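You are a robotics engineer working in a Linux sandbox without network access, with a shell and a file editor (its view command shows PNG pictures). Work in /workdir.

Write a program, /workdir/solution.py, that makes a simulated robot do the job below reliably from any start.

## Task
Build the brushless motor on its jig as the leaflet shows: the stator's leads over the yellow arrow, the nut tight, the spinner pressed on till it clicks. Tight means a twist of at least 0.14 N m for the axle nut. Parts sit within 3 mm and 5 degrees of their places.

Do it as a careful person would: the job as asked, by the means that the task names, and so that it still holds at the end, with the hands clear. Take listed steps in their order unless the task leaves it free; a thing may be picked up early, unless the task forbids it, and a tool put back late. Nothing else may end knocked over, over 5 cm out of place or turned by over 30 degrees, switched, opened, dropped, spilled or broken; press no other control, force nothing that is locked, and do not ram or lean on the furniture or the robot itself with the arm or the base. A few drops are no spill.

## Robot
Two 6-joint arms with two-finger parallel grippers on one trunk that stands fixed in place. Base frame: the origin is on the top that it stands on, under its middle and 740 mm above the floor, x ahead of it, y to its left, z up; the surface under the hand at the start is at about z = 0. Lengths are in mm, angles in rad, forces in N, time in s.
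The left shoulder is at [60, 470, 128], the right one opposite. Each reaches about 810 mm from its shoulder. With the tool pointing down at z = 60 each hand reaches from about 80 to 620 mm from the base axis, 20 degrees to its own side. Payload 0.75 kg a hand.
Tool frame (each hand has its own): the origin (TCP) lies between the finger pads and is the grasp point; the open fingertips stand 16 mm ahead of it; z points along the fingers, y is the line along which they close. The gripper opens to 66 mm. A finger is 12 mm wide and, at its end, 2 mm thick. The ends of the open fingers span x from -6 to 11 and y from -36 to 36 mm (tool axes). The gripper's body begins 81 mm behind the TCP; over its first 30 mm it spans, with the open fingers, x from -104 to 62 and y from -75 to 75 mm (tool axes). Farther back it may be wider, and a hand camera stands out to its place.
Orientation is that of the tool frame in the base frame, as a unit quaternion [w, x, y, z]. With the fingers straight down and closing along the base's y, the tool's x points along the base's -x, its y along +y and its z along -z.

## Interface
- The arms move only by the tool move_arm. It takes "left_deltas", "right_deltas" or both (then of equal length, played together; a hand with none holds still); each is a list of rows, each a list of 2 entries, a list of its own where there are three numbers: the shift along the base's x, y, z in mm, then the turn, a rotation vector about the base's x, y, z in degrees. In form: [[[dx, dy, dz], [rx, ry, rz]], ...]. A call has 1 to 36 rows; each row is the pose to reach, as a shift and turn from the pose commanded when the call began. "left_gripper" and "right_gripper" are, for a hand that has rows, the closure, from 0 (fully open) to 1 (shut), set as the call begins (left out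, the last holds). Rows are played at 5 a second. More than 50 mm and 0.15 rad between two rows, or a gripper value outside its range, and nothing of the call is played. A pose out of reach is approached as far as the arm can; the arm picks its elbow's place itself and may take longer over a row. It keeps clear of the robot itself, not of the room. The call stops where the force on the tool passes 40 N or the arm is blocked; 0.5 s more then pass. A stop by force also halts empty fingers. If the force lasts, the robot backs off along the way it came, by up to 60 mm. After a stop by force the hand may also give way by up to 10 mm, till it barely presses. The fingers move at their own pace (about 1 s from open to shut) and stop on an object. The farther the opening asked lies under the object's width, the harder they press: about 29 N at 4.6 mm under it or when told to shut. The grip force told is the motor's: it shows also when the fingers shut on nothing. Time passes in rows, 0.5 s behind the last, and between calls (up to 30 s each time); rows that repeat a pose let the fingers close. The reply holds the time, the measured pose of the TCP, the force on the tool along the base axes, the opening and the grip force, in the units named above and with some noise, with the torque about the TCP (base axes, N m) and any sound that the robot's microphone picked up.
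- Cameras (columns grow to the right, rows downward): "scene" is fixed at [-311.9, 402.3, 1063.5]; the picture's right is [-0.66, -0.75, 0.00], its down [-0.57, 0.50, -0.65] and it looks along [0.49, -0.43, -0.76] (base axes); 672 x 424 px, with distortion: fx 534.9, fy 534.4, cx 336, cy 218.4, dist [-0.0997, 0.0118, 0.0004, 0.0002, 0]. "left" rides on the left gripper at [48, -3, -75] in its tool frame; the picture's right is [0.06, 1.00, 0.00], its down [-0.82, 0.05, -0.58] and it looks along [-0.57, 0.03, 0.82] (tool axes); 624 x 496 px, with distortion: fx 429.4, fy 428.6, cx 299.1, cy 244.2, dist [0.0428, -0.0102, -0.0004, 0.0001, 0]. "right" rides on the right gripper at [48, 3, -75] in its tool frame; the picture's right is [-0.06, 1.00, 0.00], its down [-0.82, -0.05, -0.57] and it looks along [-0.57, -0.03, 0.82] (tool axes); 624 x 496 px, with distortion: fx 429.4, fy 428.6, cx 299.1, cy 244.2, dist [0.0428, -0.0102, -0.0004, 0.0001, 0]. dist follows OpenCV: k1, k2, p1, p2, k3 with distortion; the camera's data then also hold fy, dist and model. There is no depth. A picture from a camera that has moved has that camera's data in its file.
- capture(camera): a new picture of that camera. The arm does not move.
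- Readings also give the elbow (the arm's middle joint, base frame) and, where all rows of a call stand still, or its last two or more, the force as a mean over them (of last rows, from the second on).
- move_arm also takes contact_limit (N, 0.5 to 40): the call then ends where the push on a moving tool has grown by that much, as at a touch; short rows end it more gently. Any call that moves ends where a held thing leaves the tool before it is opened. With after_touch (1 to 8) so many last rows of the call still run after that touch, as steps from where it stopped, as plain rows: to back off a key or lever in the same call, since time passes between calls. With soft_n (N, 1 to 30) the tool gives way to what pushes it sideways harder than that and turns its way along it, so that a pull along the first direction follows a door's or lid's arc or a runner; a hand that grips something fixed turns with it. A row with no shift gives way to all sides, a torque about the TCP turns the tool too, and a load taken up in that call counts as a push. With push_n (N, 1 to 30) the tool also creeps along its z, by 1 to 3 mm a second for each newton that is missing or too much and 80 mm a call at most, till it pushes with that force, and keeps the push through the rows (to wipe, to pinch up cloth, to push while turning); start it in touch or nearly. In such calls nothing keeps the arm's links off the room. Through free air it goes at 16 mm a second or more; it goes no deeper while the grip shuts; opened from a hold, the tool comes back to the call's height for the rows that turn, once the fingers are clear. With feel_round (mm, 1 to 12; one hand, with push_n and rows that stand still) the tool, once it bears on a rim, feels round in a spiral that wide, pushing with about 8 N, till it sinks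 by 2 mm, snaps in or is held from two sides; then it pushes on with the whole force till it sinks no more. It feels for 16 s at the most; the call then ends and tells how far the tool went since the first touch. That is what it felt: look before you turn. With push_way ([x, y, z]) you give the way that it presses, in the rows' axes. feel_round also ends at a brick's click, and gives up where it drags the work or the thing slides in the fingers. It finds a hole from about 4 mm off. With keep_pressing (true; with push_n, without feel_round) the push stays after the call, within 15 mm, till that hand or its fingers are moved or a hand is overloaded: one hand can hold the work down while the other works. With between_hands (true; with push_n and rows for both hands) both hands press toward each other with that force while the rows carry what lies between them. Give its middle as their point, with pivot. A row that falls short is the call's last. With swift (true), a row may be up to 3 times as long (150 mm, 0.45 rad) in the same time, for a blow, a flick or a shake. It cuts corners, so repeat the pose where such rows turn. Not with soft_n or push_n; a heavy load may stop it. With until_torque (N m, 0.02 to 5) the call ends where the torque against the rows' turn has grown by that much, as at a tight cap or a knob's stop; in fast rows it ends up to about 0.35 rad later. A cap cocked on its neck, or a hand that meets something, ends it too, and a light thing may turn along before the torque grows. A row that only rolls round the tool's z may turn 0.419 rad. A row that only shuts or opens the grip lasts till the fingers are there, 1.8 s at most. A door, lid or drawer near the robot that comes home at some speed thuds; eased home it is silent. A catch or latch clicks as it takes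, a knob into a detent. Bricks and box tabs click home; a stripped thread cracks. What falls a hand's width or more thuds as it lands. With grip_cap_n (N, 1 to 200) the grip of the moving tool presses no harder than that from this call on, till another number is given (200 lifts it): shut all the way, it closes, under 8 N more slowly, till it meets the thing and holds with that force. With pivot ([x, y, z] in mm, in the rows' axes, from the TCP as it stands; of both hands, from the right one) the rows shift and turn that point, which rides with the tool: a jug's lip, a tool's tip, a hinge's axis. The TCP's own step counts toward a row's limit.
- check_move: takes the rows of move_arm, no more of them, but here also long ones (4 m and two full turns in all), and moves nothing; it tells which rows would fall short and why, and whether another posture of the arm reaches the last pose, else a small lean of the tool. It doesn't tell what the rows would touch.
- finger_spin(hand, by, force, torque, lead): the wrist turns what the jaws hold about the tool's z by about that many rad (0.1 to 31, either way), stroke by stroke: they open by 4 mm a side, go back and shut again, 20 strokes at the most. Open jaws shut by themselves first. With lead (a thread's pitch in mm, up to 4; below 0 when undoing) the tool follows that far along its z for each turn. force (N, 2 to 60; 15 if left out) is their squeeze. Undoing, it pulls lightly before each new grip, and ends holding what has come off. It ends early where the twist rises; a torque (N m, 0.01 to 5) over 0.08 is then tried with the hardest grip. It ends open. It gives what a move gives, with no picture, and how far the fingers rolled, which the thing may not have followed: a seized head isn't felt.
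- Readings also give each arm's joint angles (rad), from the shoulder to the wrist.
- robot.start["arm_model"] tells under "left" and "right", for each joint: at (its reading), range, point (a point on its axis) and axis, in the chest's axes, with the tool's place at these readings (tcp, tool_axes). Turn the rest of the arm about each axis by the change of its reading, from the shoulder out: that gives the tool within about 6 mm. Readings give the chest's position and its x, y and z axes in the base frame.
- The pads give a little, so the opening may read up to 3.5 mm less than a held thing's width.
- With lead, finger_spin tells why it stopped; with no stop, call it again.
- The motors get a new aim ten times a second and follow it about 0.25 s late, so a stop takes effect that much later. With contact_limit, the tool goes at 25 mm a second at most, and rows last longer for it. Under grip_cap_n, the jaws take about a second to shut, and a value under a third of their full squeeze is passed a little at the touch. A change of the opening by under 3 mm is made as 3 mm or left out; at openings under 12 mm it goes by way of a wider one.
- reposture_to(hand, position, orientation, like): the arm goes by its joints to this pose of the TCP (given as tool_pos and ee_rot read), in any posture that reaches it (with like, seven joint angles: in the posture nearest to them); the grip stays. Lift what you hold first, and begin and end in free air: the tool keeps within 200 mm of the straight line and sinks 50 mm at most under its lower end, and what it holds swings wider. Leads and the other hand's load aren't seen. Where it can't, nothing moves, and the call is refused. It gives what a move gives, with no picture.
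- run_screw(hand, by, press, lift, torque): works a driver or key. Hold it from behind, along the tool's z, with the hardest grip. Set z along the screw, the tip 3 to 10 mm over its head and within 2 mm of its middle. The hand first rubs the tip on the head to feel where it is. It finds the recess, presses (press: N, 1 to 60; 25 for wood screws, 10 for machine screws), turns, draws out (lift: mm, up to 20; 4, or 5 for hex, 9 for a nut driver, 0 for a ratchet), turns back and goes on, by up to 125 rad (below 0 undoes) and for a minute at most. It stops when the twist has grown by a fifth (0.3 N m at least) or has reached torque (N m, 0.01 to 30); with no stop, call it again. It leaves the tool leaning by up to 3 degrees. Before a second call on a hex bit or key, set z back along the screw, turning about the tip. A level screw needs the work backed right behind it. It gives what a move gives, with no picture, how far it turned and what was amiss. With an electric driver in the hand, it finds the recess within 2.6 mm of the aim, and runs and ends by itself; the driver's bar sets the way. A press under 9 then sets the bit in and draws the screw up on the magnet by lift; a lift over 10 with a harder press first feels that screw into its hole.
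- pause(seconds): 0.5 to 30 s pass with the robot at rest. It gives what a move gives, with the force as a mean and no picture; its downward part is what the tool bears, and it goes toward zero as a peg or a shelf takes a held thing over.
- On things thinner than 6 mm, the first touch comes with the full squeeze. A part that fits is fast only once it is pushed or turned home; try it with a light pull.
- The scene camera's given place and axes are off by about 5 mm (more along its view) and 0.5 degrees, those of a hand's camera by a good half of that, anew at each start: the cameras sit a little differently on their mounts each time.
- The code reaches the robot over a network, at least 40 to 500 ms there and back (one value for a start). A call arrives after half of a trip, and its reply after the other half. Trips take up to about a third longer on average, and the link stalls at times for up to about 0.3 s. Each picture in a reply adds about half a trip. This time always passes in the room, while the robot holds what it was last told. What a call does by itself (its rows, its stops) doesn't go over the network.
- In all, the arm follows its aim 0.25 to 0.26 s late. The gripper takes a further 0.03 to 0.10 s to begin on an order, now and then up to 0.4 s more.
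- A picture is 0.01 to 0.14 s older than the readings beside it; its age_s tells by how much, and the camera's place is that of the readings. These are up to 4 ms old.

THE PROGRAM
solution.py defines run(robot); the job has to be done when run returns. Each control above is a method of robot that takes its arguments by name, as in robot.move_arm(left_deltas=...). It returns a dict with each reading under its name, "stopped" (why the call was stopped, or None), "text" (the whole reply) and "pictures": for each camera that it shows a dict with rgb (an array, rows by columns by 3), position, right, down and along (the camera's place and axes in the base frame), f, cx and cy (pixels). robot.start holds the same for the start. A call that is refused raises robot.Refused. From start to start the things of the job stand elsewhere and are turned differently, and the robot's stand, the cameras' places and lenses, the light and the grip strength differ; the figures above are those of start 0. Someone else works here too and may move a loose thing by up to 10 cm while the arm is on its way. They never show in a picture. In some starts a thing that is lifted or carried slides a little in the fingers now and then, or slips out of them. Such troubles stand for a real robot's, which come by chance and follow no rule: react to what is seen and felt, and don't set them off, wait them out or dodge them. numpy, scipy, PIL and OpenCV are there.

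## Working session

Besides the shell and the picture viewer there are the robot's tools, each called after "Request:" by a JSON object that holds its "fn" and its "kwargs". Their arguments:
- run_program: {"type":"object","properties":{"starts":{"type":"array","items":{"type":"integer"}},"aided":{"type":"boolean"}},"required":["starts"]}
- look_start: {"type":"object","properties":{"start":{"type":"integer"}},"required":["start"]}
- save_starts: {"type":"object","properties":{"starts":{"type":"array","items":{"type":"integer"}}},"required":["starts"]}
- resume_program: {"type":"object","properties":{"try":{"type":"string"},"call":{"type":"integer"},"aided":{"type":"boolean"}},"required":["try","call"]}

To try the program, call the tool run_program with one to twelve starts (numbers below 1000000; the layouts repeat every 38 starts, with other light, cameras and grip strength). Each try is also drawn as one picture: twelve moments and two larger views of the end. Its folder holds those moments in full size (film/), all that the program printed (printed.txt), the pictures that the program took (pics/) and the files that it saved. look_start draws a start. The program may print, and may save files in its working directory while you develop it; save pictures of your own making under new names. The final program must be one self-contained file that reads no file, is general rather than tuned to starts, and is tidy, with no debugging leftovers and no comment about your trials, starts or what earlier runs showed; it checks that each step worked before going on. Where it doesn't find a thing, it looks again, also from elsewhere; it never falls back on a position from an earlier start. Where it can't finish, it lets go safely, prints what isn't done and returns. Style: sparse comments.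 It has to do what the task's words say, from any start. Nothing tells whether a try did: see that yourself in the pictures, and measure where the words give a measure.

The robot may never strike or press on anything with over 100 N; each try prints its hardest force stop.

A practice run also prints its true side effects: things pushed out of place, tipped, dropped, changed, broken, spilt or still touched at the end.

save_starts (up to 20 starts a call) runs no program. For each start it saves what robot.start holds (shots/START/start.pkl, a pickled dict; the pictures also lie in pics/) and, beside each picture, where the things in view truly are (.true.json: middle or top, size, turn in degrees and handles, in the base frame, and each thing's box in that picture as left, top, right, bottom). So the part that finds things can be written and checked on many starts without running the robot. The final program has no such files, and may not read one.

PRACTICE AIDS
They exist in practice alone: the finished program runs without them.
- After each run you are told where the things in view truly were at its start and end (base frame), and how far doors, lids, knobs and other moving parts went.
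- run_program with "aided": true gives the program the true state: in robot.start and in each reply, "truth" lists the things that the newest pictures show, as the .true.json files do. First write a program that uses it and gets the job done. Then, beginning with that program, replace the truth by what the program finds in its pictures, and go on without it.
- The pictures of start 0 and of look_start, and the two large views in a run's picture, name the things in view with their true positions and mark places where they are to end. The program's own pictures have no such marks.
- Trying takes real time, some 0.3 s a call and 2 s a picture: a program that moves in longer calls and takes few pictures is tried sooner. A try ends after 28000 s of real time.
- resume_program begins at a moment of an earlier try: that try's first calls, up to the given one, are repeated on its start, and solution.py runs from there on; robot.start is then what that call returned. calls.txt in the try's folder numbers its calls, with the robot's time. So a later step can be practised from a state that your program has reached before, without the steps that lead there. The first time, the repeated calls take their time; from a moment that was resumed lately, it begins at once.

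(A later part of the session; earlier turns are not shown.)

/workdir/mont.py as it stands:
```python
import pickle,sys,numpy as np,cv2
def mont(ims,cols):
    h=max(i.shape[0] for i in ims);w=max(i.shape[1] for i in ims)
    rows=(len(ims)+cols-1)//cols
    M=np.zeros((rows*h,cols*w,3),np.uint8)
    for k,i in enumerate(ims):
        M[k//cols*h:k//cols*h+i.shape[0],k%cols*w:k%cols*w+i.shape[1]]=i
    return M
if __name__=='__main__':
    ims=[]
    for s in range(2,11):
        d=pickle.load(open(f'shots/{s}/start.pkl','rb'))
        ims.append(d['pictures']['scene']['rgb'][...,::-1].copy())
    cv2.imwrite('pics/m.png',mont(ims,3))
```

View /workdir/pics/m.png

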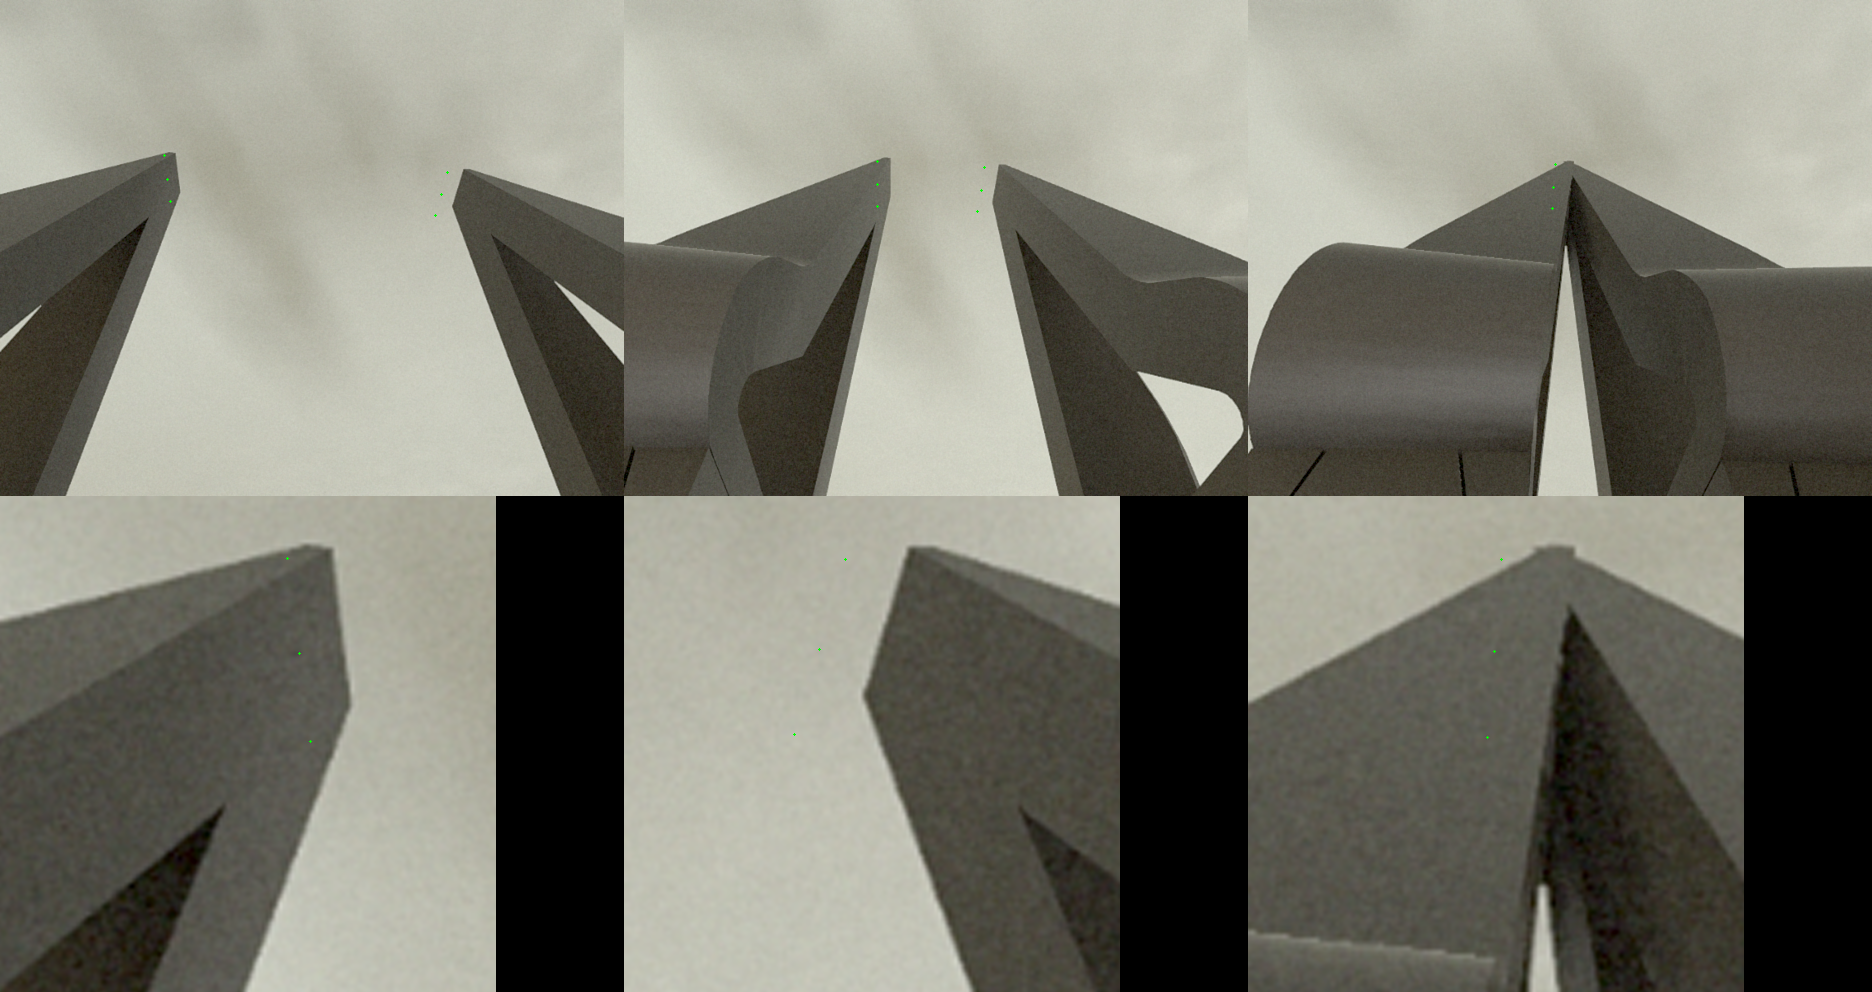

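```bash
cd /workdir && ls && cat build.sh && wc -l src/*.py *.py && cat src/10_geometry.py src/20_picture.py
```

```text
an1.py
an2.py
an3.py
an4.py
an5.py
arm0.py
arm1.py
base1.py
build.sh
d1.py
devlog.py
ds.py
jig0.py
jig1.py
jig2.py
jigfit.pkl
jigfit2.pkl
jigfit3.pkl
kin.py
mont.py
pics
runs
shots
solution.py
src
start0
t1.py
t2.py
tab.py
v.py
vis.py
#!/bin/bash
cd /workdir; cat src/*.py "$@" > solution.py; python3 -c "import ast;ast.parse(open('solution.py').read())"
   95 src/10_geometry.py
  155 src/20_picture.py
   71 src/30_jig.py
  197 src/50_hand.py
   12 an1.py
   16 an2.py
   26 an3.py
   46 an4.py
   15 an5.py
   25 arm0.py
   28 arm1.py
   81 base1.py
   59 d1.py
   16 devlog.py
   25 ds.py
  110 jig0.py
   62 jig1.py
   44 jig2.py
   23 kin.py
   14 mont.py
  593 solution.py
    7 t1.py
   16 t2.py
   11 tab.py
   16 v.py
   31 vis.py
 1794 total
"""Builds the brushless motor on its jig. Lengths are in mm, angles in rad."""
import cv2
import numpy as np
from scipy.ndimage import gaussian_filter1d
from scipy.optimize import least_squares
from scipy.spatial.transform import Rotation

X, Y, Z = np.eye(3)
DOWN = np.diag([-1.0, 1.0, -1.0])


class Trouble(Exception):
    """A step did not work out."""


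# ---------------------------------------------------------------- geometry

def rot(vector):
    return cv2.Rodrigues(np.asarray(vector, float))[0]


def rotvec(R):
    return Rotation.from_matrix(R).as_rotvec()


def pose(R=None, t=(0, 0, 0)):
    T = np.eye(4)
    T[:3, 3] = t
    if R is not None:
        T[:3, :3] = R
    return T


def shift(t):
    return pose(None, t)


def inv(T):
    return pose(T[:3, :3].T, -T[:3, :3].T @ T[:3, 3])


def apply(T, points):
    return np.asarray(points, float) @ T[:3, :3].T + T[:3, 3]


def nudged(T, step):
    return T @ pose(rot(step[3:]), step[:3])


def offset(A, B):
    """The step that takes pose A to pose B, in A's axes."""
    D = inv(A) @ B
    return np.r_[D[:3, 3], rotvec(D[:3, :3])]


def norm(v):
    return np.linalg.norm(v, axis=-1)


def unit(v):
    return v / np.maximum(norm(v), 1e-9)[..., None]


def heading(angle):
    angle = np.asarray(angle, float)
    return np.stack([np.cos(angle), np.sin(angle), 0 * angle], -1)


def azimuth(v):
    return np.arctan2(v[1], v[0])


def wrap(angle):
    return (angle + np.pi) % (2 * np.pi) - np.pi


def swing(a, b):
    """The smallest rotation that takes direction a to direction b."""
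    axis = np.cross(a, b)
    return rot(unit(axis) * np.arctan2(norm(axis), np.dot(a, b)))


def tilt(T):
    return np.arccos(np.clip(T[2, 2], -1, 1))


def orthonormal(M):
    u, _, vt = np.linalg.svd(M)
    return u @ vt


def facing(yaw, lean=0.0):
    """Tool axes: the camera looks toward yaw; the fingers lean that way from straight down."""
    return rot(Z * yaw) @ rot(-Y * lean) @ DOWN


# ---------------------------------------------------------------- pictures and edge fitting

BLUE = np.array([-0.5, -0.5, 1.0])
DARK = np.array([-0.4, -0.4, -0.4])
RED = np.array([1.0, -1.5, 0.5])
BRASS = np.array([0.3, 0.5, -1.3])
ANY = np.zeros(3)


class Picture:
    def __init__(self, data):
        self.rgb = np.asarray(data["rgb"], np.float32)
        self.size = np.array(self.rgb.shape[1::-1])
        self.focal = np.array([data["f"], data.get("fy", data["f"])])
        self.centre = np.array([data["cx"], data["cy"]])
        self.dist = np.array(data.get("dist", np.zeros(5)), float)
        axes = np.column_stack([data["right"], data["down"], data["along"]])
        self.told = pose(orthonormal(axes), data["position"])
        self.pose = self.told
        self.free = np.ones(self.rgb.shape[:2], np.float32)

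    @property
    def eye(self):
        return self.pose[:3, 3]

    def lens(self, P):
        depth = np.maximum(P[..., 2], 1e-3)
        x, y = np.clip(P[..., 0] / depth, -1.5, 1.5), np.clip(P[..., 1] / depth, -1.5, 1.5)
        k1, k2, p1, p2, k3 = self.dist
        r = x * x + y * y
        gain = 1 + r * (k1 + r * (k2 + r * k3))
        return self.centre + self.focal * np.stack(
            [x * gain + 2 * p1 * x * y + p2 * (r + 2 * x * x),
             y * gain + p1 * (r + 2 * y * y) + 2 * p2 * x * y], -1)

    def project(self, points, T=np.eye(4)):
        return self.lens(apply(inv(self.pose) @ T, points))

    def at_height(self, pixels, z):
        K = np.array([[self.focal[0], 0, self.centre[0]], [0, self.focal[1], self.centre[1]], [0, 0, 1]])
        flat = cv2.undistortPoints(np.asarray(pixels, float).reshape(-1, 1, 2), K, self.dist)[:, 0]
        rays = np.c_[flat, np.ones(len(flat))] @ self.pose[:3, :3].T
        return self.eye + rays * ((z - self.eye[2]) / np.minimum(rays[:, 2], -1e-3))[:, None]

    def shows(self, pixels):
        return sample(self.free, pixels) > 0.99

    def hide(self, pixels, margin=3):
        hull = cv2.convexHull(np.round(pixels).astype(np.int32).reshape(-1, 2))
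        cv2.fillConvexPoly(self.free, hull, 0)
        cv2.polylines(self.free, [hull], True, 0, 2 * margin)


def sample(image, pixels):
    flat = np.asarray(pixels, np.float32).reshape(-1, 2)
    rows = np.zeros((-(-max(len(flat), 1) // 1024) * 1024, 2), np.float32)
    rows[:len(flat)] = flat
    values = cv2.remap(image, rows.reshape(-1, 1024, 2), None, cv2.INTER_LINEAR)
    return values.reshape(len(rows), -1)[:len(flat)].reshape(np.shape(pixels)[:-1] + image.shape[2:])


# A rim is an array of edge points, each with its place, its tangent, the way out of the
# thing, and the colour weights that are higher inside than outside.

def rim(points, along, out, colour):
    return np.stack(np.broadcast_arrays(points, along, out, colour), 1).astype(float)


def line(a, b, count, out, colour):
    a, b = np.asarray(a, float), np.asarray(b, float)
    return rim(a + (b - a) * (np.arange(count)[:, None] + 0.5) / count, unit(b - a), out, colour)


def arc(radius, z, count, colour, start=0.0, end=2 * np.pi, centre=(0, 0, 0)):
    out = heading(start + (end - start) * (np.arange(count) + 0.5) / count)
    return rim(out * radius + Z * z + centre, np.cross(Z, out), out, colour)


def turned_away(edges, eye, limit=0.0):
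    return edges[(unit(eye - edges[:, 0]) * edges[:, 2]).sum(1) < limit]


def turned_toward(edges, eye, limit=0.0):
    return edges[(unit(eye - edges[:, 0]) * edges[:, 2]).sum(1) > limit]


def flanks(radius, low, high, count, colour, eye):
    """The two straight sides of an upright cylinder's outline."""
    if norm(eye[:2]) < radius + 0.25 * abs(eye[2] - high):
        return np.zeros((0, 4, 3))
    outs = heading(azimuth(eye) + np.array([-1, 1]) * np.arccos(radius / norm(eye[:2])))
    return np.concatenate([line(o * radius + Z * low, o * radius + Z * high, count, o, colour) for o in outs])


def behind(points, eye, radius, low, high):
    """Which points an upright cylinder round the origin hides."""
    rays = eye - points
    steps = (np.linspace(low, high, 12)[:, None] - points[:, 2]) / np.maximum(rays[:, 2], 1e-3)
    passed = points[:, :2] + steps[..., None] * rays[:, :2]
    return ((norm(passed) < radius) & (steps > 1e-3)).any(0)


def find_edges(picture, T, edges, reach):
    """Looks across each edge point for the picture's edge, up to reach pixels away."""
    points, along, out, colour = edges.transpose(1, 0, 2)
    at = picture.project(points, T)
    tangent = unit(picture.project(points + 0.1 * along, T) - at)
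    normal = tangent[:, ::-1] * [-1, 1]
    normal *= np.where(((picture.project(points + 0.1 * out, T) - at) * normal).sum(1) < 0, -1, 1)[:, None]
    steps = np.arange(-reach - 2, reach + 2.1, 0.5)
    across = at[:, None] + normal[:, None] * steps[:, None]
    profile = sum(sample(picture.rgb, across + k * tangent[:, None]) for k in (-1, 0, 1)) / 3
    slope = -2 * gaussian_filter1d(profile, 1.6, axis=1, order=1)
    strength = np.where(colour.any(1)[:, None], (slope * colour[:, None]).sum(2), 0.6 * norm(slope))
    seen = picture.shows(across)
    strength = np.where(seen, strength, 0)
    best = np.argmax((strength * (1 - 0.4 * (steps / (reach + 2)) ** 2))[:, 4:-4], 1) + 4
    before, peak, after = (strength[np.arange(len(at)), best + k] for k in (-1, 0, 1))
    fine = np.clip(0.5 * (before - after) / np.minimum(before - 2 * peak + after, -1e-6), -1, 1)
    found = at + normal * (steps[best] + 0.5 * fine)[:, None]
    sharp = (peak > 2.5) & (peak > 0.97 * np.maximum(before, after)) & (np.minimum(before, after) > 0)
    visible = seen[:, len(steps) // 2 - 4:len(steps) // 2 + 5].all(1)
    return found, normal, sharp & visible, visible


class Fit:
    """The pose near a guess at which a shape's edges lie on those in the pictures."""

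    def __init__(self, pictures, shape, guess, slack, reaches=(8, 5, 3, 2, 2), start=None):
        prior = np.diag(1 / np.asarray(slack, float) ** 2)
        T = guess if start is None else start
        for reach in reaches:
            rows, misses, self.visible = [np.zeros((0, 6))], [np.zeros(0)], 0
            for picture in pictures:
                edges = shape(apply(inv(T), picture.eye))
                found, normal, good, visible = find_edges(picture, T, edges, reach)
                points, normal = edges[good, 0], normal[good]
                at = picture.project(points, T)
                moves = np.stack([((picture.project(points + 0.01 * d, T) - at) * normal).sum(1) * 100
                                  for d in (X, Y, Z)], 1)
                rows.append(np.c_[moves, np.cross(points, moves)])
                misses.append(((at - found[good]) * normal).sum(1))
                self.visible += visible.sum()
            A, miss = np.concatenate(rows), np.concatenate(misses)
            drift, step = offset(guess, T), np.zeros(6)
            for scale in np.geomspace(reach, max(0.45, reach / 5), 6):
                weight = 1 / (1 + ((miss + A @ step) / scale) ** 2) / 0.7 ** 2
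                self.info = A.T @ (A * weight[:, None])
                step = -np.linalg.solve(self.info + prior, A.T @ (weight * miss) + prior @ drift)
            T = nudged(T, step)
        self.pose = T
        self.hits = int((abs(miss + A @ step) < 1.0).sum())
        self.quality = self.hits / max(self.visible, 1)
```

```bash
cd /workdir && cat src/30_jig.py src/50_hand.py devlog.py d1.py ds.py
```

```text
# ---------------------------------------------------------------- the jig
# Its frame stands on the table under the axle; the yellow arrow points along -x.

JIG_TOP, MOUNT_TOP, BOSS_TOP, AXLE_TOP = 20.0, 25.4, 43.0, 86.0


def jig_plate():
    edges = []
    for angle in np.arange(4) * np.pi / 2:
        edges.append(arc(23.9, MOUNT_TOP, 12, BLUE, angle - 0.5, angle + 0.5))
        u, v = heading(angle + np.pi / 4), heading(angle + 3 * np.pi / 4)
        for side in (v, -v):
            edge = side * 5.56 + Z * 24.4
            edges.append(line(u * 27 + edge, u * 39 + edge, 6, side, BLUE))
        edges.append(line(u * 41.86 - 3 * v + Z * 24.4, u * 41.86 + 3 * v + Z * 24.4, 4, u, BLUE))
        edges.append(arc(3.37, 26.0, 10, -BLUE, centre=u * 36.33))
    for s in (-1, 1):
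        edges.append(line((50 * s, -54, JIG_TOP), (50 * s, 54, JIG_TOP), 20, X * s, DARK))
        edges.append(line((-44, 60 * s, JIG_TOP), (44, 60 * s, JIG_TOP), 20, Y * s, DARK))
    return np.concatenate(edges)


def jig_arrow():
    edges = [line((-33.7, -1, JIG_TOP), (-33.7, 1, JIG_TOP), 2, X, -BLUE)]
    for s in (-1, 1):
        edges.append(line((-34.7, 1.9 * s, JIG_TOP), (-39, 1.9 * s, JIG_TOP), 3, Y * s, -BLUE))
        edges.append(line((-41.25, 3.42 * s, JIG_TOP), (-44.45, 0.85 * s, JIG_TOP), 3, Y * s - X, -BLUE))
    return np.concatenate(edges)


JIG_PLATE, JIG_ARROW = jig_plate(), jig_arrow()


def jig_shape(stack=()):
    """The jig's edges that show past the cylinders (radius, low, high) stacked on it."""
    def shape(eye):
        edges = turned_away(JIG_PLATE, eye, 0.15)
        if not stack:
            edges = np.concatenate([edges, JIG_ARROW])
        for radius, low, high in [(9.8, MOUNT_TOP, BOSS_TOP), (5, BOSS_TOP, AXLE_TOP), *stack]:
            edges = edges[~behind(edges[:, 0], eye, radius + 1, low, high)]
        extra = [] if stack else [flanks(9.8, 28, 38, 5, -BLUE, eye)]
        bare = max([50] + [high + 8 for _, _, high in stack])
        if bare < 72:
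            extra.append(flanks(4.93, bare, 76, int(76 - bare) // 3, ANY, eye))
        return np.concatenate([edges, *extra])
    return shape


def spot_jig(picture, near, span, yaws):
    """Finds the blue cross round a place; gives the jig's rough pose and how well it matched."""
    blue = picture.rgb @ BLUE / (picture.rgb.mean(2) + 20)
    grid = np.arange(-span - 60, span + 61, 1.5)
    ground = np.stack(np.broadcast_arrays(near[0] + grid[:, None], near[1] + grid, MOUNT_TOP), -1)
    plan = sample((blue > 0.22).astype(np.float32), picture.project(ground))
    a, b = np.meshgrid(*[np.arange(-54, 55, 1.5)] * 2, indexing="ij")
    best = (0.0, np.eye(4))
    for scale in (0.92, 1.0, 1.08):
        for yaw in yaws:
            c, s = np.cos(yaw + np.pi / 4) / scale, np.sin(yaw + np.pi / 4) / scale
            u, v = abs(a * c + b * s), abs(b * c - a * s)
            r = np.hypot(u, v)
            cross = ((r < 24) | (np.maximum(u, v) < 42) & (np.minimum(u, v) < 5.5)) & (r > 10)
            match = cv2.matchTemplate(plan, cross.astype(np.float32), cv2.TM_CCOEFF_NORMED)
            i, j = np.unravel_index(match.argmax(), match.shape)
            if match[i, j] > best[0]:
                middle = picture.eye + (ground[i + 36, j + 36] - picture.eye) / scale
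                best = (match[i, j], pose(rot(Z * yaw), middle - Z * MOUNT_TOP))
    return best[1], best[0]


# ---------------------------------------------------------------- an arm

JOINTS = [0, 1, 3, 4, 5, 6]
DEAD_BAND = np.array([3.5, 11, 10, 3.5, 4.5, 6]) / 1000
# Joint offsets, sag, the camera's seat (shift, turn) and the shoulder's seat (shift, tilt).
FLAWS = np.array([0.05] * 6 + [0.02] * 6 + [4, 4, 6] + [0.008] * 3 + [15, 15, 3, 0.003, 0.003])


class Chain:
    def __init__(self, start, side):
        model, chest = start["arm_model"][side], np.array(start["chest position"])
        self.rest = np.array(model["at"])[JOINTS]
        self.low, self.high = np.array(model["range"])[JOINTS].T
        self.points = np.array(model["point"])[JOINTS] + chest
        self.axes = unit(np.array(model["axis"])[JOINTS])
        self.tip = pose(orthonormal(np.array(model["tool_axes"]).T), model["tcp"] + chest)
        self.shoulder = self.points[1]
        straight, J = self.solve(np.r_[self.rest[:3], 0, 0, 0])
        self.signs = np.sign((straight[:3, :3].T @ J[3:])[[2, 1, 2], [3, 4, 5]])

    def solve(self, q):
        """The tool's pose and Jacobian."""
        R, t, axes, points = np.eye(3), np.zeros(3), [], []
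        for axis, point, turn in zip(self.axes, self.points, q - self.rest):
            axes.append(R @ axis)
            points.append(R @ point + t)
            R = R @ rot(axis * turn)
            t = points[-1] - R @ point
        T = pose(R, t) @ self.tip
        return T, np.r_[np.cross(axes, T[:3, 3] - points).T, np.array(axes).T]

    def forward(self, q):
        return self.solve(q)[0]

    def refine(self, T, q):
        for _ in range(8):
            now, J = self.solve(q)
            miss = np.r_[T[:3, 3] - now[:3, 3], rotvec(T[:3, :3] @ now[:3, :3].T)]
            step = np.linalg.lstsq(J, miss, rcond=1e-6)[0]
            q = q + step / max(1, abs(step).max() / 0.3)
            if abs(step).max() < 1e-4:
                break
        return q

    def inverse(self, T):
        """Joints for a pose, with the elbow up and the wrist bent down; None if out of reach."""
        elbow, wrist = self.points[2], self.points[4]
        upper, fore = norm(elbow - self.shoulder), norm(wrist - elbow)
        goal = apply(T @ inv(self.tip), wrist) - self.shoulder
        if not 130 < norm(goal) < upper + fore - 7:
            return None

        def angles(v):
            d = norm(v)
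            lift = np.arcsin(v[2] / d) + np.arccos((upper ** 2 + d * d - fore ** 2) / (2 * upper * d))
            bend = np.arccos((upper ** 2 + fore ** 2 - d * d) / (2 * upper * fore))
            return np.array([azimuth(v) * self.axes[0, 2], -lift, -bend])

        q = self.rest.copy()
        q[:3] += angles(goal) - angles(wrist - self.shoulder)
        q[0] = wrap(q[0])
        q[3:] = 0
        R = self.forward(q)[:3, :3].T @ T[:3, :3]
        q[3:] = np.arctan2(R[1, 2], R[0, 2]), np.arccos(np.clip(R[2, 2], -1, 1)), np.arctan2(R[2, 1], -R[2, 0])
        q[3:] *= self.signs
        if (q < self.low + 0.05).any() or (q > self.high - 0.05).any():
            return None
        return q


class Hand:
    """One arm. Its poses are true ones: the readings corrected by what its camera saw of the jig."""

    def __init__(self, robot, side):
        self.robot, self.side = robot, side
        self.chain = Chain(robot.start, side)
        self.note(robot.start)
        self.aim = self.q.copy()
        self.lag = np.array([-DEAD_BAND, DEAD_BAND])
        self.seat = inv(self.chain.forward(self.q)) @ Picture(robot.start["pictures"][side]).told
        self.fingers = inv(self.seat)
        self.flaws = np.zeros(len(FLAWS))
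        self.sights = []

    def note(self, reply):
        self.reply = reply
        w, *xyz = reply[self.side + "_ee_rot"]
        read = pose(Rotation.from_quat([*xyz, w]).as_matrix(), reply[self.side + "_tool_pos"])
        self.q = self.chain.refine(read, np.array(reply[self.side + "_joint angles"])[JOINTS])
        self.width = reply[self.side + "_width"]
        self.force = np.array(reply[self.side + "_wrist_force"])

    def camera(self, q, flaws=None):
        f = self.flaws if flaws is None else flaws
        load = -self.chain.solve(q)[1][2] / 400
        base = pose(rot([f[21], f[22], 0]), f[18:21])
        return base @ self.chain.forward(q + f[:6] + f[6:12] * load) @ nudged(self.seat, f[12:18])

    def tool(self, q=None):
        return self.camera(self.q if q is None else q) @ self.fingers

    def joints(self, T):
        read = T
        for _ in range(3):
            q = self.chain.inverse(read)
            if q is None:
                return None
            read = T @ inv(self.tool(q)) @ self.chain.forward(q)
        return self.chain.inverse(read)

    def look(self):
        picture = Picture(self.robot.capture(camera=self.side)["pictures"][self.side])
        picture.q = self.chain.refine(picture.told @ inv(self.seat), self.q)
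        picture.pose = self.camera(picture.q)
        return picture

    def learn(self, picture, jig, fit):
        """Adds a sight of the jig to the arm's calibration."""
        play = np.diag([0.25] * 3 + [0.0012] * 3) ** 2
        spread = 4 * np.linalg.inv(fit.info + 1e-6 * np.eye(6)) + play
        self.sights.append((picture.q, inv(picture.pose) @ fit.pose, np.linalg.inv(np.linalg.cholesky(spread))))

        def misses(z):
            seen = [weight @ offset(T, inv(self.camera(q, z * FLAWS)) @ jig) for q, T, weight in self.sights]
            return np.concatenate([z, *seen])

        self.flaws = FLAWS * least_squares(misses, self.flaws / FLAWS, method="lm", ftol=1e-4, xtol=1e-4).x
        picture.pose = self.camera(picture.q)

    def play(self, aims, **options):
        """Sends joint aims as rows; tells whether they were all played."""
        start = self.chain.forward(self.aim)
        rows = []
        for T in map(self.chain.forward, aims):
            turn = np.degrees(rotvec(T[:3, :3] @ start[:3, :3].T))
            rows.append([(T[:3, 3] - start[:3, 3]).round(3).tolist(), turn.round(4).tolist()])
        self.note(self.robot.move_arm(**{self.side + "_deltas": rows}, **options))
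        done = not self.reply["stopped"] and not any("out of reach" in key for key in self.reply)
        self.aim = np.array(aims[-1]) if done else self.q + self.lag.mean(0)
        return done

    def follow(self, path, **options):
        """Goes through joint poses, leading each joint by the lag that its friction causes."""
        path = np.array([self.q, *path])
        ways = np.clip(np.diff(path, axis=0) / 0.001, -1, 1)
        aims = path[1:] + self.lag.mean(0) + ways * (self.lag[1] - self.lag[0]) / 2
        for first in range(0, len(aims), 30):
            if not self.play(aims[first:first + 30], **options):
                return False
        for j in np.flatnonzero((abs(ways[-1]) == 1) & (abs(path[-1] - path[-5:][0]) > 0.006)):
            self.lag[:, j] += 0.6 * (self.aim[j] - self.q[j] - self.lag[int(ways[-1, j] > 0), j])
        return True

    def settle(self, T, sideways=0.5, upright=1.0, angle=0.015, point=(0, 0, 0), tries=14):
        """Nudges the sticking joints till the tool, or a point on it, is where T puts it."""
        scale = np.array([sideways, sideways, upright, angle, angle, 1.5 * angle])
        for _ in range(tries):
            now = self.tool()
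            miss = np.r_[apply(T, point) - apply(now, point), rotvec(T[:3, :3] @ now[:3, :3].T)] / scale
            if max(norm(miss[:2]), abs(miss[2]), norm(miss[3:5]), abs(miss[5])) < 1:
                return True
            J = self.chain.solve(self.q)[1]
            J[:3] += np.cross(J[3:].T, now[:3, :3] @ point).T
            step = cheapest_step(J / scale[:, None], miss)
            step /= max(1, abs(step).max() / 0.03)
            way, before = (step > 0).astype(int), self.q
            lead = np.where(step == 0, np.clip(self.aim - before, *(self.lag + [[1], [-1]] * DEAD_BAND * 0.6)),
                            self.lag[way, range(6)])
            if not self.play([before + step + lead]):
                return False
            for j in np.flatnonzero(step):
                change = self.aim[j] - self.q[j] - self.lag[way[j], j]
                if abs(self.q[j] - before[j]) < 0.001:
                    change = np.sign(step[j]) * max(0.001, 0.2 * DEAD_BAND[j], 0.6 * abs(step[j]))
                else:
                    change *= 0.6
                self.lag[way[j], j] += change
                self.lag[1 - way[j], j] += 0.4 * change
            half = np.clip((self.lag[1] - self.lag[0]) / 2, 0.6 * DEAD_BAND, 1.6 * DEAD_BAND)
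            self.lag = self.lag.mean(0) + [-half, half]
        return False


def cheapest_step(J, miss):
    """The joint step that best removes a miss, moving few joints, as each lands with some scatter."""
    best = (np.inf, None)
    for choice in range(1, 64):
        used = (choice >> np.arange(6)) % 2 == 1
        step = np.zeros(6)
        step[used] = np.linalg.lstsq(J[:, used], miss, rcond=None)[0]
        scatter = np.where(abs(step) > 0.003, 0.0015, 0.0025) * used
        cost = ((miss - J @ step) ** 2).sum() + ((J * scatter) ** 2).sum()
        if cost < best[0]:
            best = (cost, step)
    return best[1]


import pickle as _pk, time as _tm
class Spy:
    def __init__(s,robot):
        s._r=robot; s.start=robot.start; s.Refused=robot.Refused; s.log=[]; s.truth=robot.start.get('truth'); s.n=0; s.f=open('dev.txt','w')
    def __getattr__(s,name):
        fn=getattr(s._r,name)
        def call(**kw):
            o=fn(**kw); s.n+=1
            if 'truth' in o: s.truth=o['truth']
            s.log.append((s.n,name,kw,{k:v for k,v in o.items()}))
            return o
        return call
    def say(s,*a):
        with np.printoptions(suppress=True,precision=2,linewidth=200): print(f'[{s.n}]',*a,file=s.f,flush=True)
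    def save(s,**extra): _pk.dump(dict(start=dict(s.start),log=s.log,**extra),open('log.pkl','wb'))
def glide(h,T,**kw):
    q=h.joints(T)
    if q is None: return False
    n=int(max(norm(h.tool()[:3,3]-T[:3,3])/30,abs(q-h.q).max()/.07))+1
    return h.follow([h.q+(q-h.q)*k/n for k in range(1,n+1)],**kw)
def aimcam(h,target,yaw,pitch,dist):
    R=facing(yaw,pitch-np.radians(35)); cam=R@inv(h.fingers)[:3,:3]
    return pose(cam,target-cam[:,2]*dist)@h.fingers
def run(robot):
    r=Spy(robot); t0=_tm.time()
    L,R=Hand(r,'left'),Hand(r,'right'); pics=[]
    def shot(h,tag):
        p=h.look(); pics.append((tag,h.side,len(r.log)-1,p.q,h.width)); return p
    truth=r.truth
    glide(L,pose(facing(-.4),[330,400,260]))
    J=np.array([t['centre'] for t in truth if t['name']=='motor jig'][0])*[1,1,0]; jig=shift(J)
    def calib(h,views):
        for k,(yaw,pitch,dist) in enumerate(views):
            a=azimuth(J-h.chain.shoulder); T=aimcam(h,J+Z*35,a+yaw,pitch,dist)
            if h.joints(T) is None: r.say('unreach',k); continue
            ok=glide(h,T); p=shot(h,'cal')
            g,sc=spot_jig(p,J,40,np.radians([-8,-4,0,4,8])) if k<3 else (jig,1)
            f=Fit([p],jig_shape(),g,[30,30,30,.1,.1,.1],(10,7,5,3,2,2))
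            r.say(h.side,ok,round(sc,2),f.hits,round(f.quality,2),offset(jig,f.pose)*[1,1,1,57,57,57])
            if f.quality>.55: h.learn(p,jig,f); h.fingers=inv(nudged(h.seat,h.flaws[12:18]))
        r.say('flaws',h.flaws[:12]*1000,h.flaws[12:15],h.flaws[15:18]*1000,h.flaws[18:])
    calib(R,[(0,.45,300),(0,.15,200),(1.2,.6,200),(2.3,.4,200),(0,.6,200),(-1.2,.6,200),(-2.3,.4,200),(-.6,.3,260),(0,.6,190)])
    a=azimuth(J-R.chain.shoulder); rng=np.random.default_rng(1)
    for k in range(8):
        T=pose(facing(a),J+[0,0,125]+rng.normal(size=3)*[1,1,.3]*(10 if k%2 else 2)); n=r.n
        if k%2 or k==0: glide(R,T)
        e0=R.tool()[:3,3]-T[:3,3]; ok=R.settle(T); r.say('settle',ok,r.n-n,e0,R.tool()[:3,3]-T[:3,3],R.lag*1000 if k==7 else '')
    def closeups(h,names):
        for t in truth:
            if t['name'] not in names: continue
            c=np.array(t['centre']); a=azimuth(c-h.chain.shoulder)
            for k,(yaw,pitch,dist) in enumerate([(0,.15,200),(0,.6,150),(1.2,.75,170)]):
                if c[0]>J[0]+110 and k: yaw=np.pi-a-.9*k if h is R else 0; dist=180
                T=aimcam(h,c,a+yaw,pitch,dist)
                if norm(c[:2]-J[:2])<130: T[2,3]=max(T[2,3],115)
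                if h.joints(T) is None: continue
                if k==0:
                    U=h.tool(); U[2,3]=max(U[2,3],135); glide(h,U); glide(h,shift(Z*max(0,135-T[2,3]))@T)
                glide(h,T); shot(h,t['name'])
        U=h.tool(); U[2,3]=170; glide(h,U)
    closeups(R,['rotor bell','axle collar','axle nut','spinner cap'])
    for p in([300,-200],[370,-420],[230,-380]):
        p=np.array([*p,300.]); glide(R,pose(facing(azimuth(p-R.chain.shoulder),-.35),p)); shot(R,'survey')
    glide(R,pose(facing(0),[330,-450,260]))
    calib(L,[(0,.6,380),(.5,.7,350),(-.5,.7,350),(0,.9,300)])
    closeups(L,['wound stator','ball bearing','brass spacer'])
    for p in([330,100],[200,50]):
        p=np.array([*p,280.]); glide(L,pose(facing(azimuth(p-L.chain.shoulder),-.2),p)); shot(L,'survey')
    glide(L,pose(facing(.8),[250,330,70]))
    for g in(0,.35,.62,.78,1):
        L.play([L.aim]*6,left_gripper=g); shot(L,'fingers')
    glide(L,pose(facing(0),[330,450,260]))
    r.capture(camera='scene'); r.say('time',_tm.time()-t0,_tm.process_time())
    r.save(pics=pics,flaws={h.side:(h.flaws,h.seat) for h in(L,R)})
import glob,pickle
exec(''.join(open(f).read() for f in sorted(glob.glob('/workdir/src/*.py'))))
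from mont import mont
np.set_printoptions(suppress=True,precision=2,linewidth=200)
class FR:
    def __init__(s,st): s.start=st
def load(run):
    d=pickle.load(open(f'/workdir/runs/{run}/log.pkl','rb')); H={}
    for side in('left','right'):
        h=Hand(FR(d['start']),side); h.flaws,h.seat=d['flaws'][side][:2]; h.fingers=inv(nudged(h.seat,h.flaws[12:18])); H[side]=h
    out=[]
    for tag,side,i,q,w in d['pics']:
        p=Picture(d['log'][i][3]['pictures'][side]); p.q=q; p.pose=H[side].camera(q); p.tag=tag; p.side=side; p.width=w; p.hand=H[side]; p.n=i+1; p.run=run
        p.truth=[l[3]['truth'] for l in d['log'][:i+2] if 'truth' in l[3]][-1]; p.truth0=d['start']['truth']; out.append(p)
    return out,H,d
def bgr(p,gain=1): return np.clip(p.rgb[...,::-1]*gain,0,255).astype(np.uint8)
def crop(p,c,r,sc,pts=(),gain=1,label=None):
    M=np.array([[sc,0,sc*(r-c[0])],[0,sc,sc*(r-c[1])]],float)
    im=cv2.warpAffine(bgr(p,gain),M,(int(2*r*sc),)*2,flags=cv2.INTER_CUBIC)
    for k,P in enumerate(pts):
        for u in np.reshape(P,(-1,2)):
            u=(u-c+r)*sc; cv2.circle(im,(int(round(u[0])),int(round(u[1]))),1,[(0,255,0),(255,0,255),(255,255,0),(0,0,255)][k%4],-1)
    if label: cv2.putText(im,label,(3,14),0,.5,(0,255,255),1)
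    return im
def show(ims,cols): cv2.imwrite('/workdir/pics/m.png',mont(ims,cols))
```

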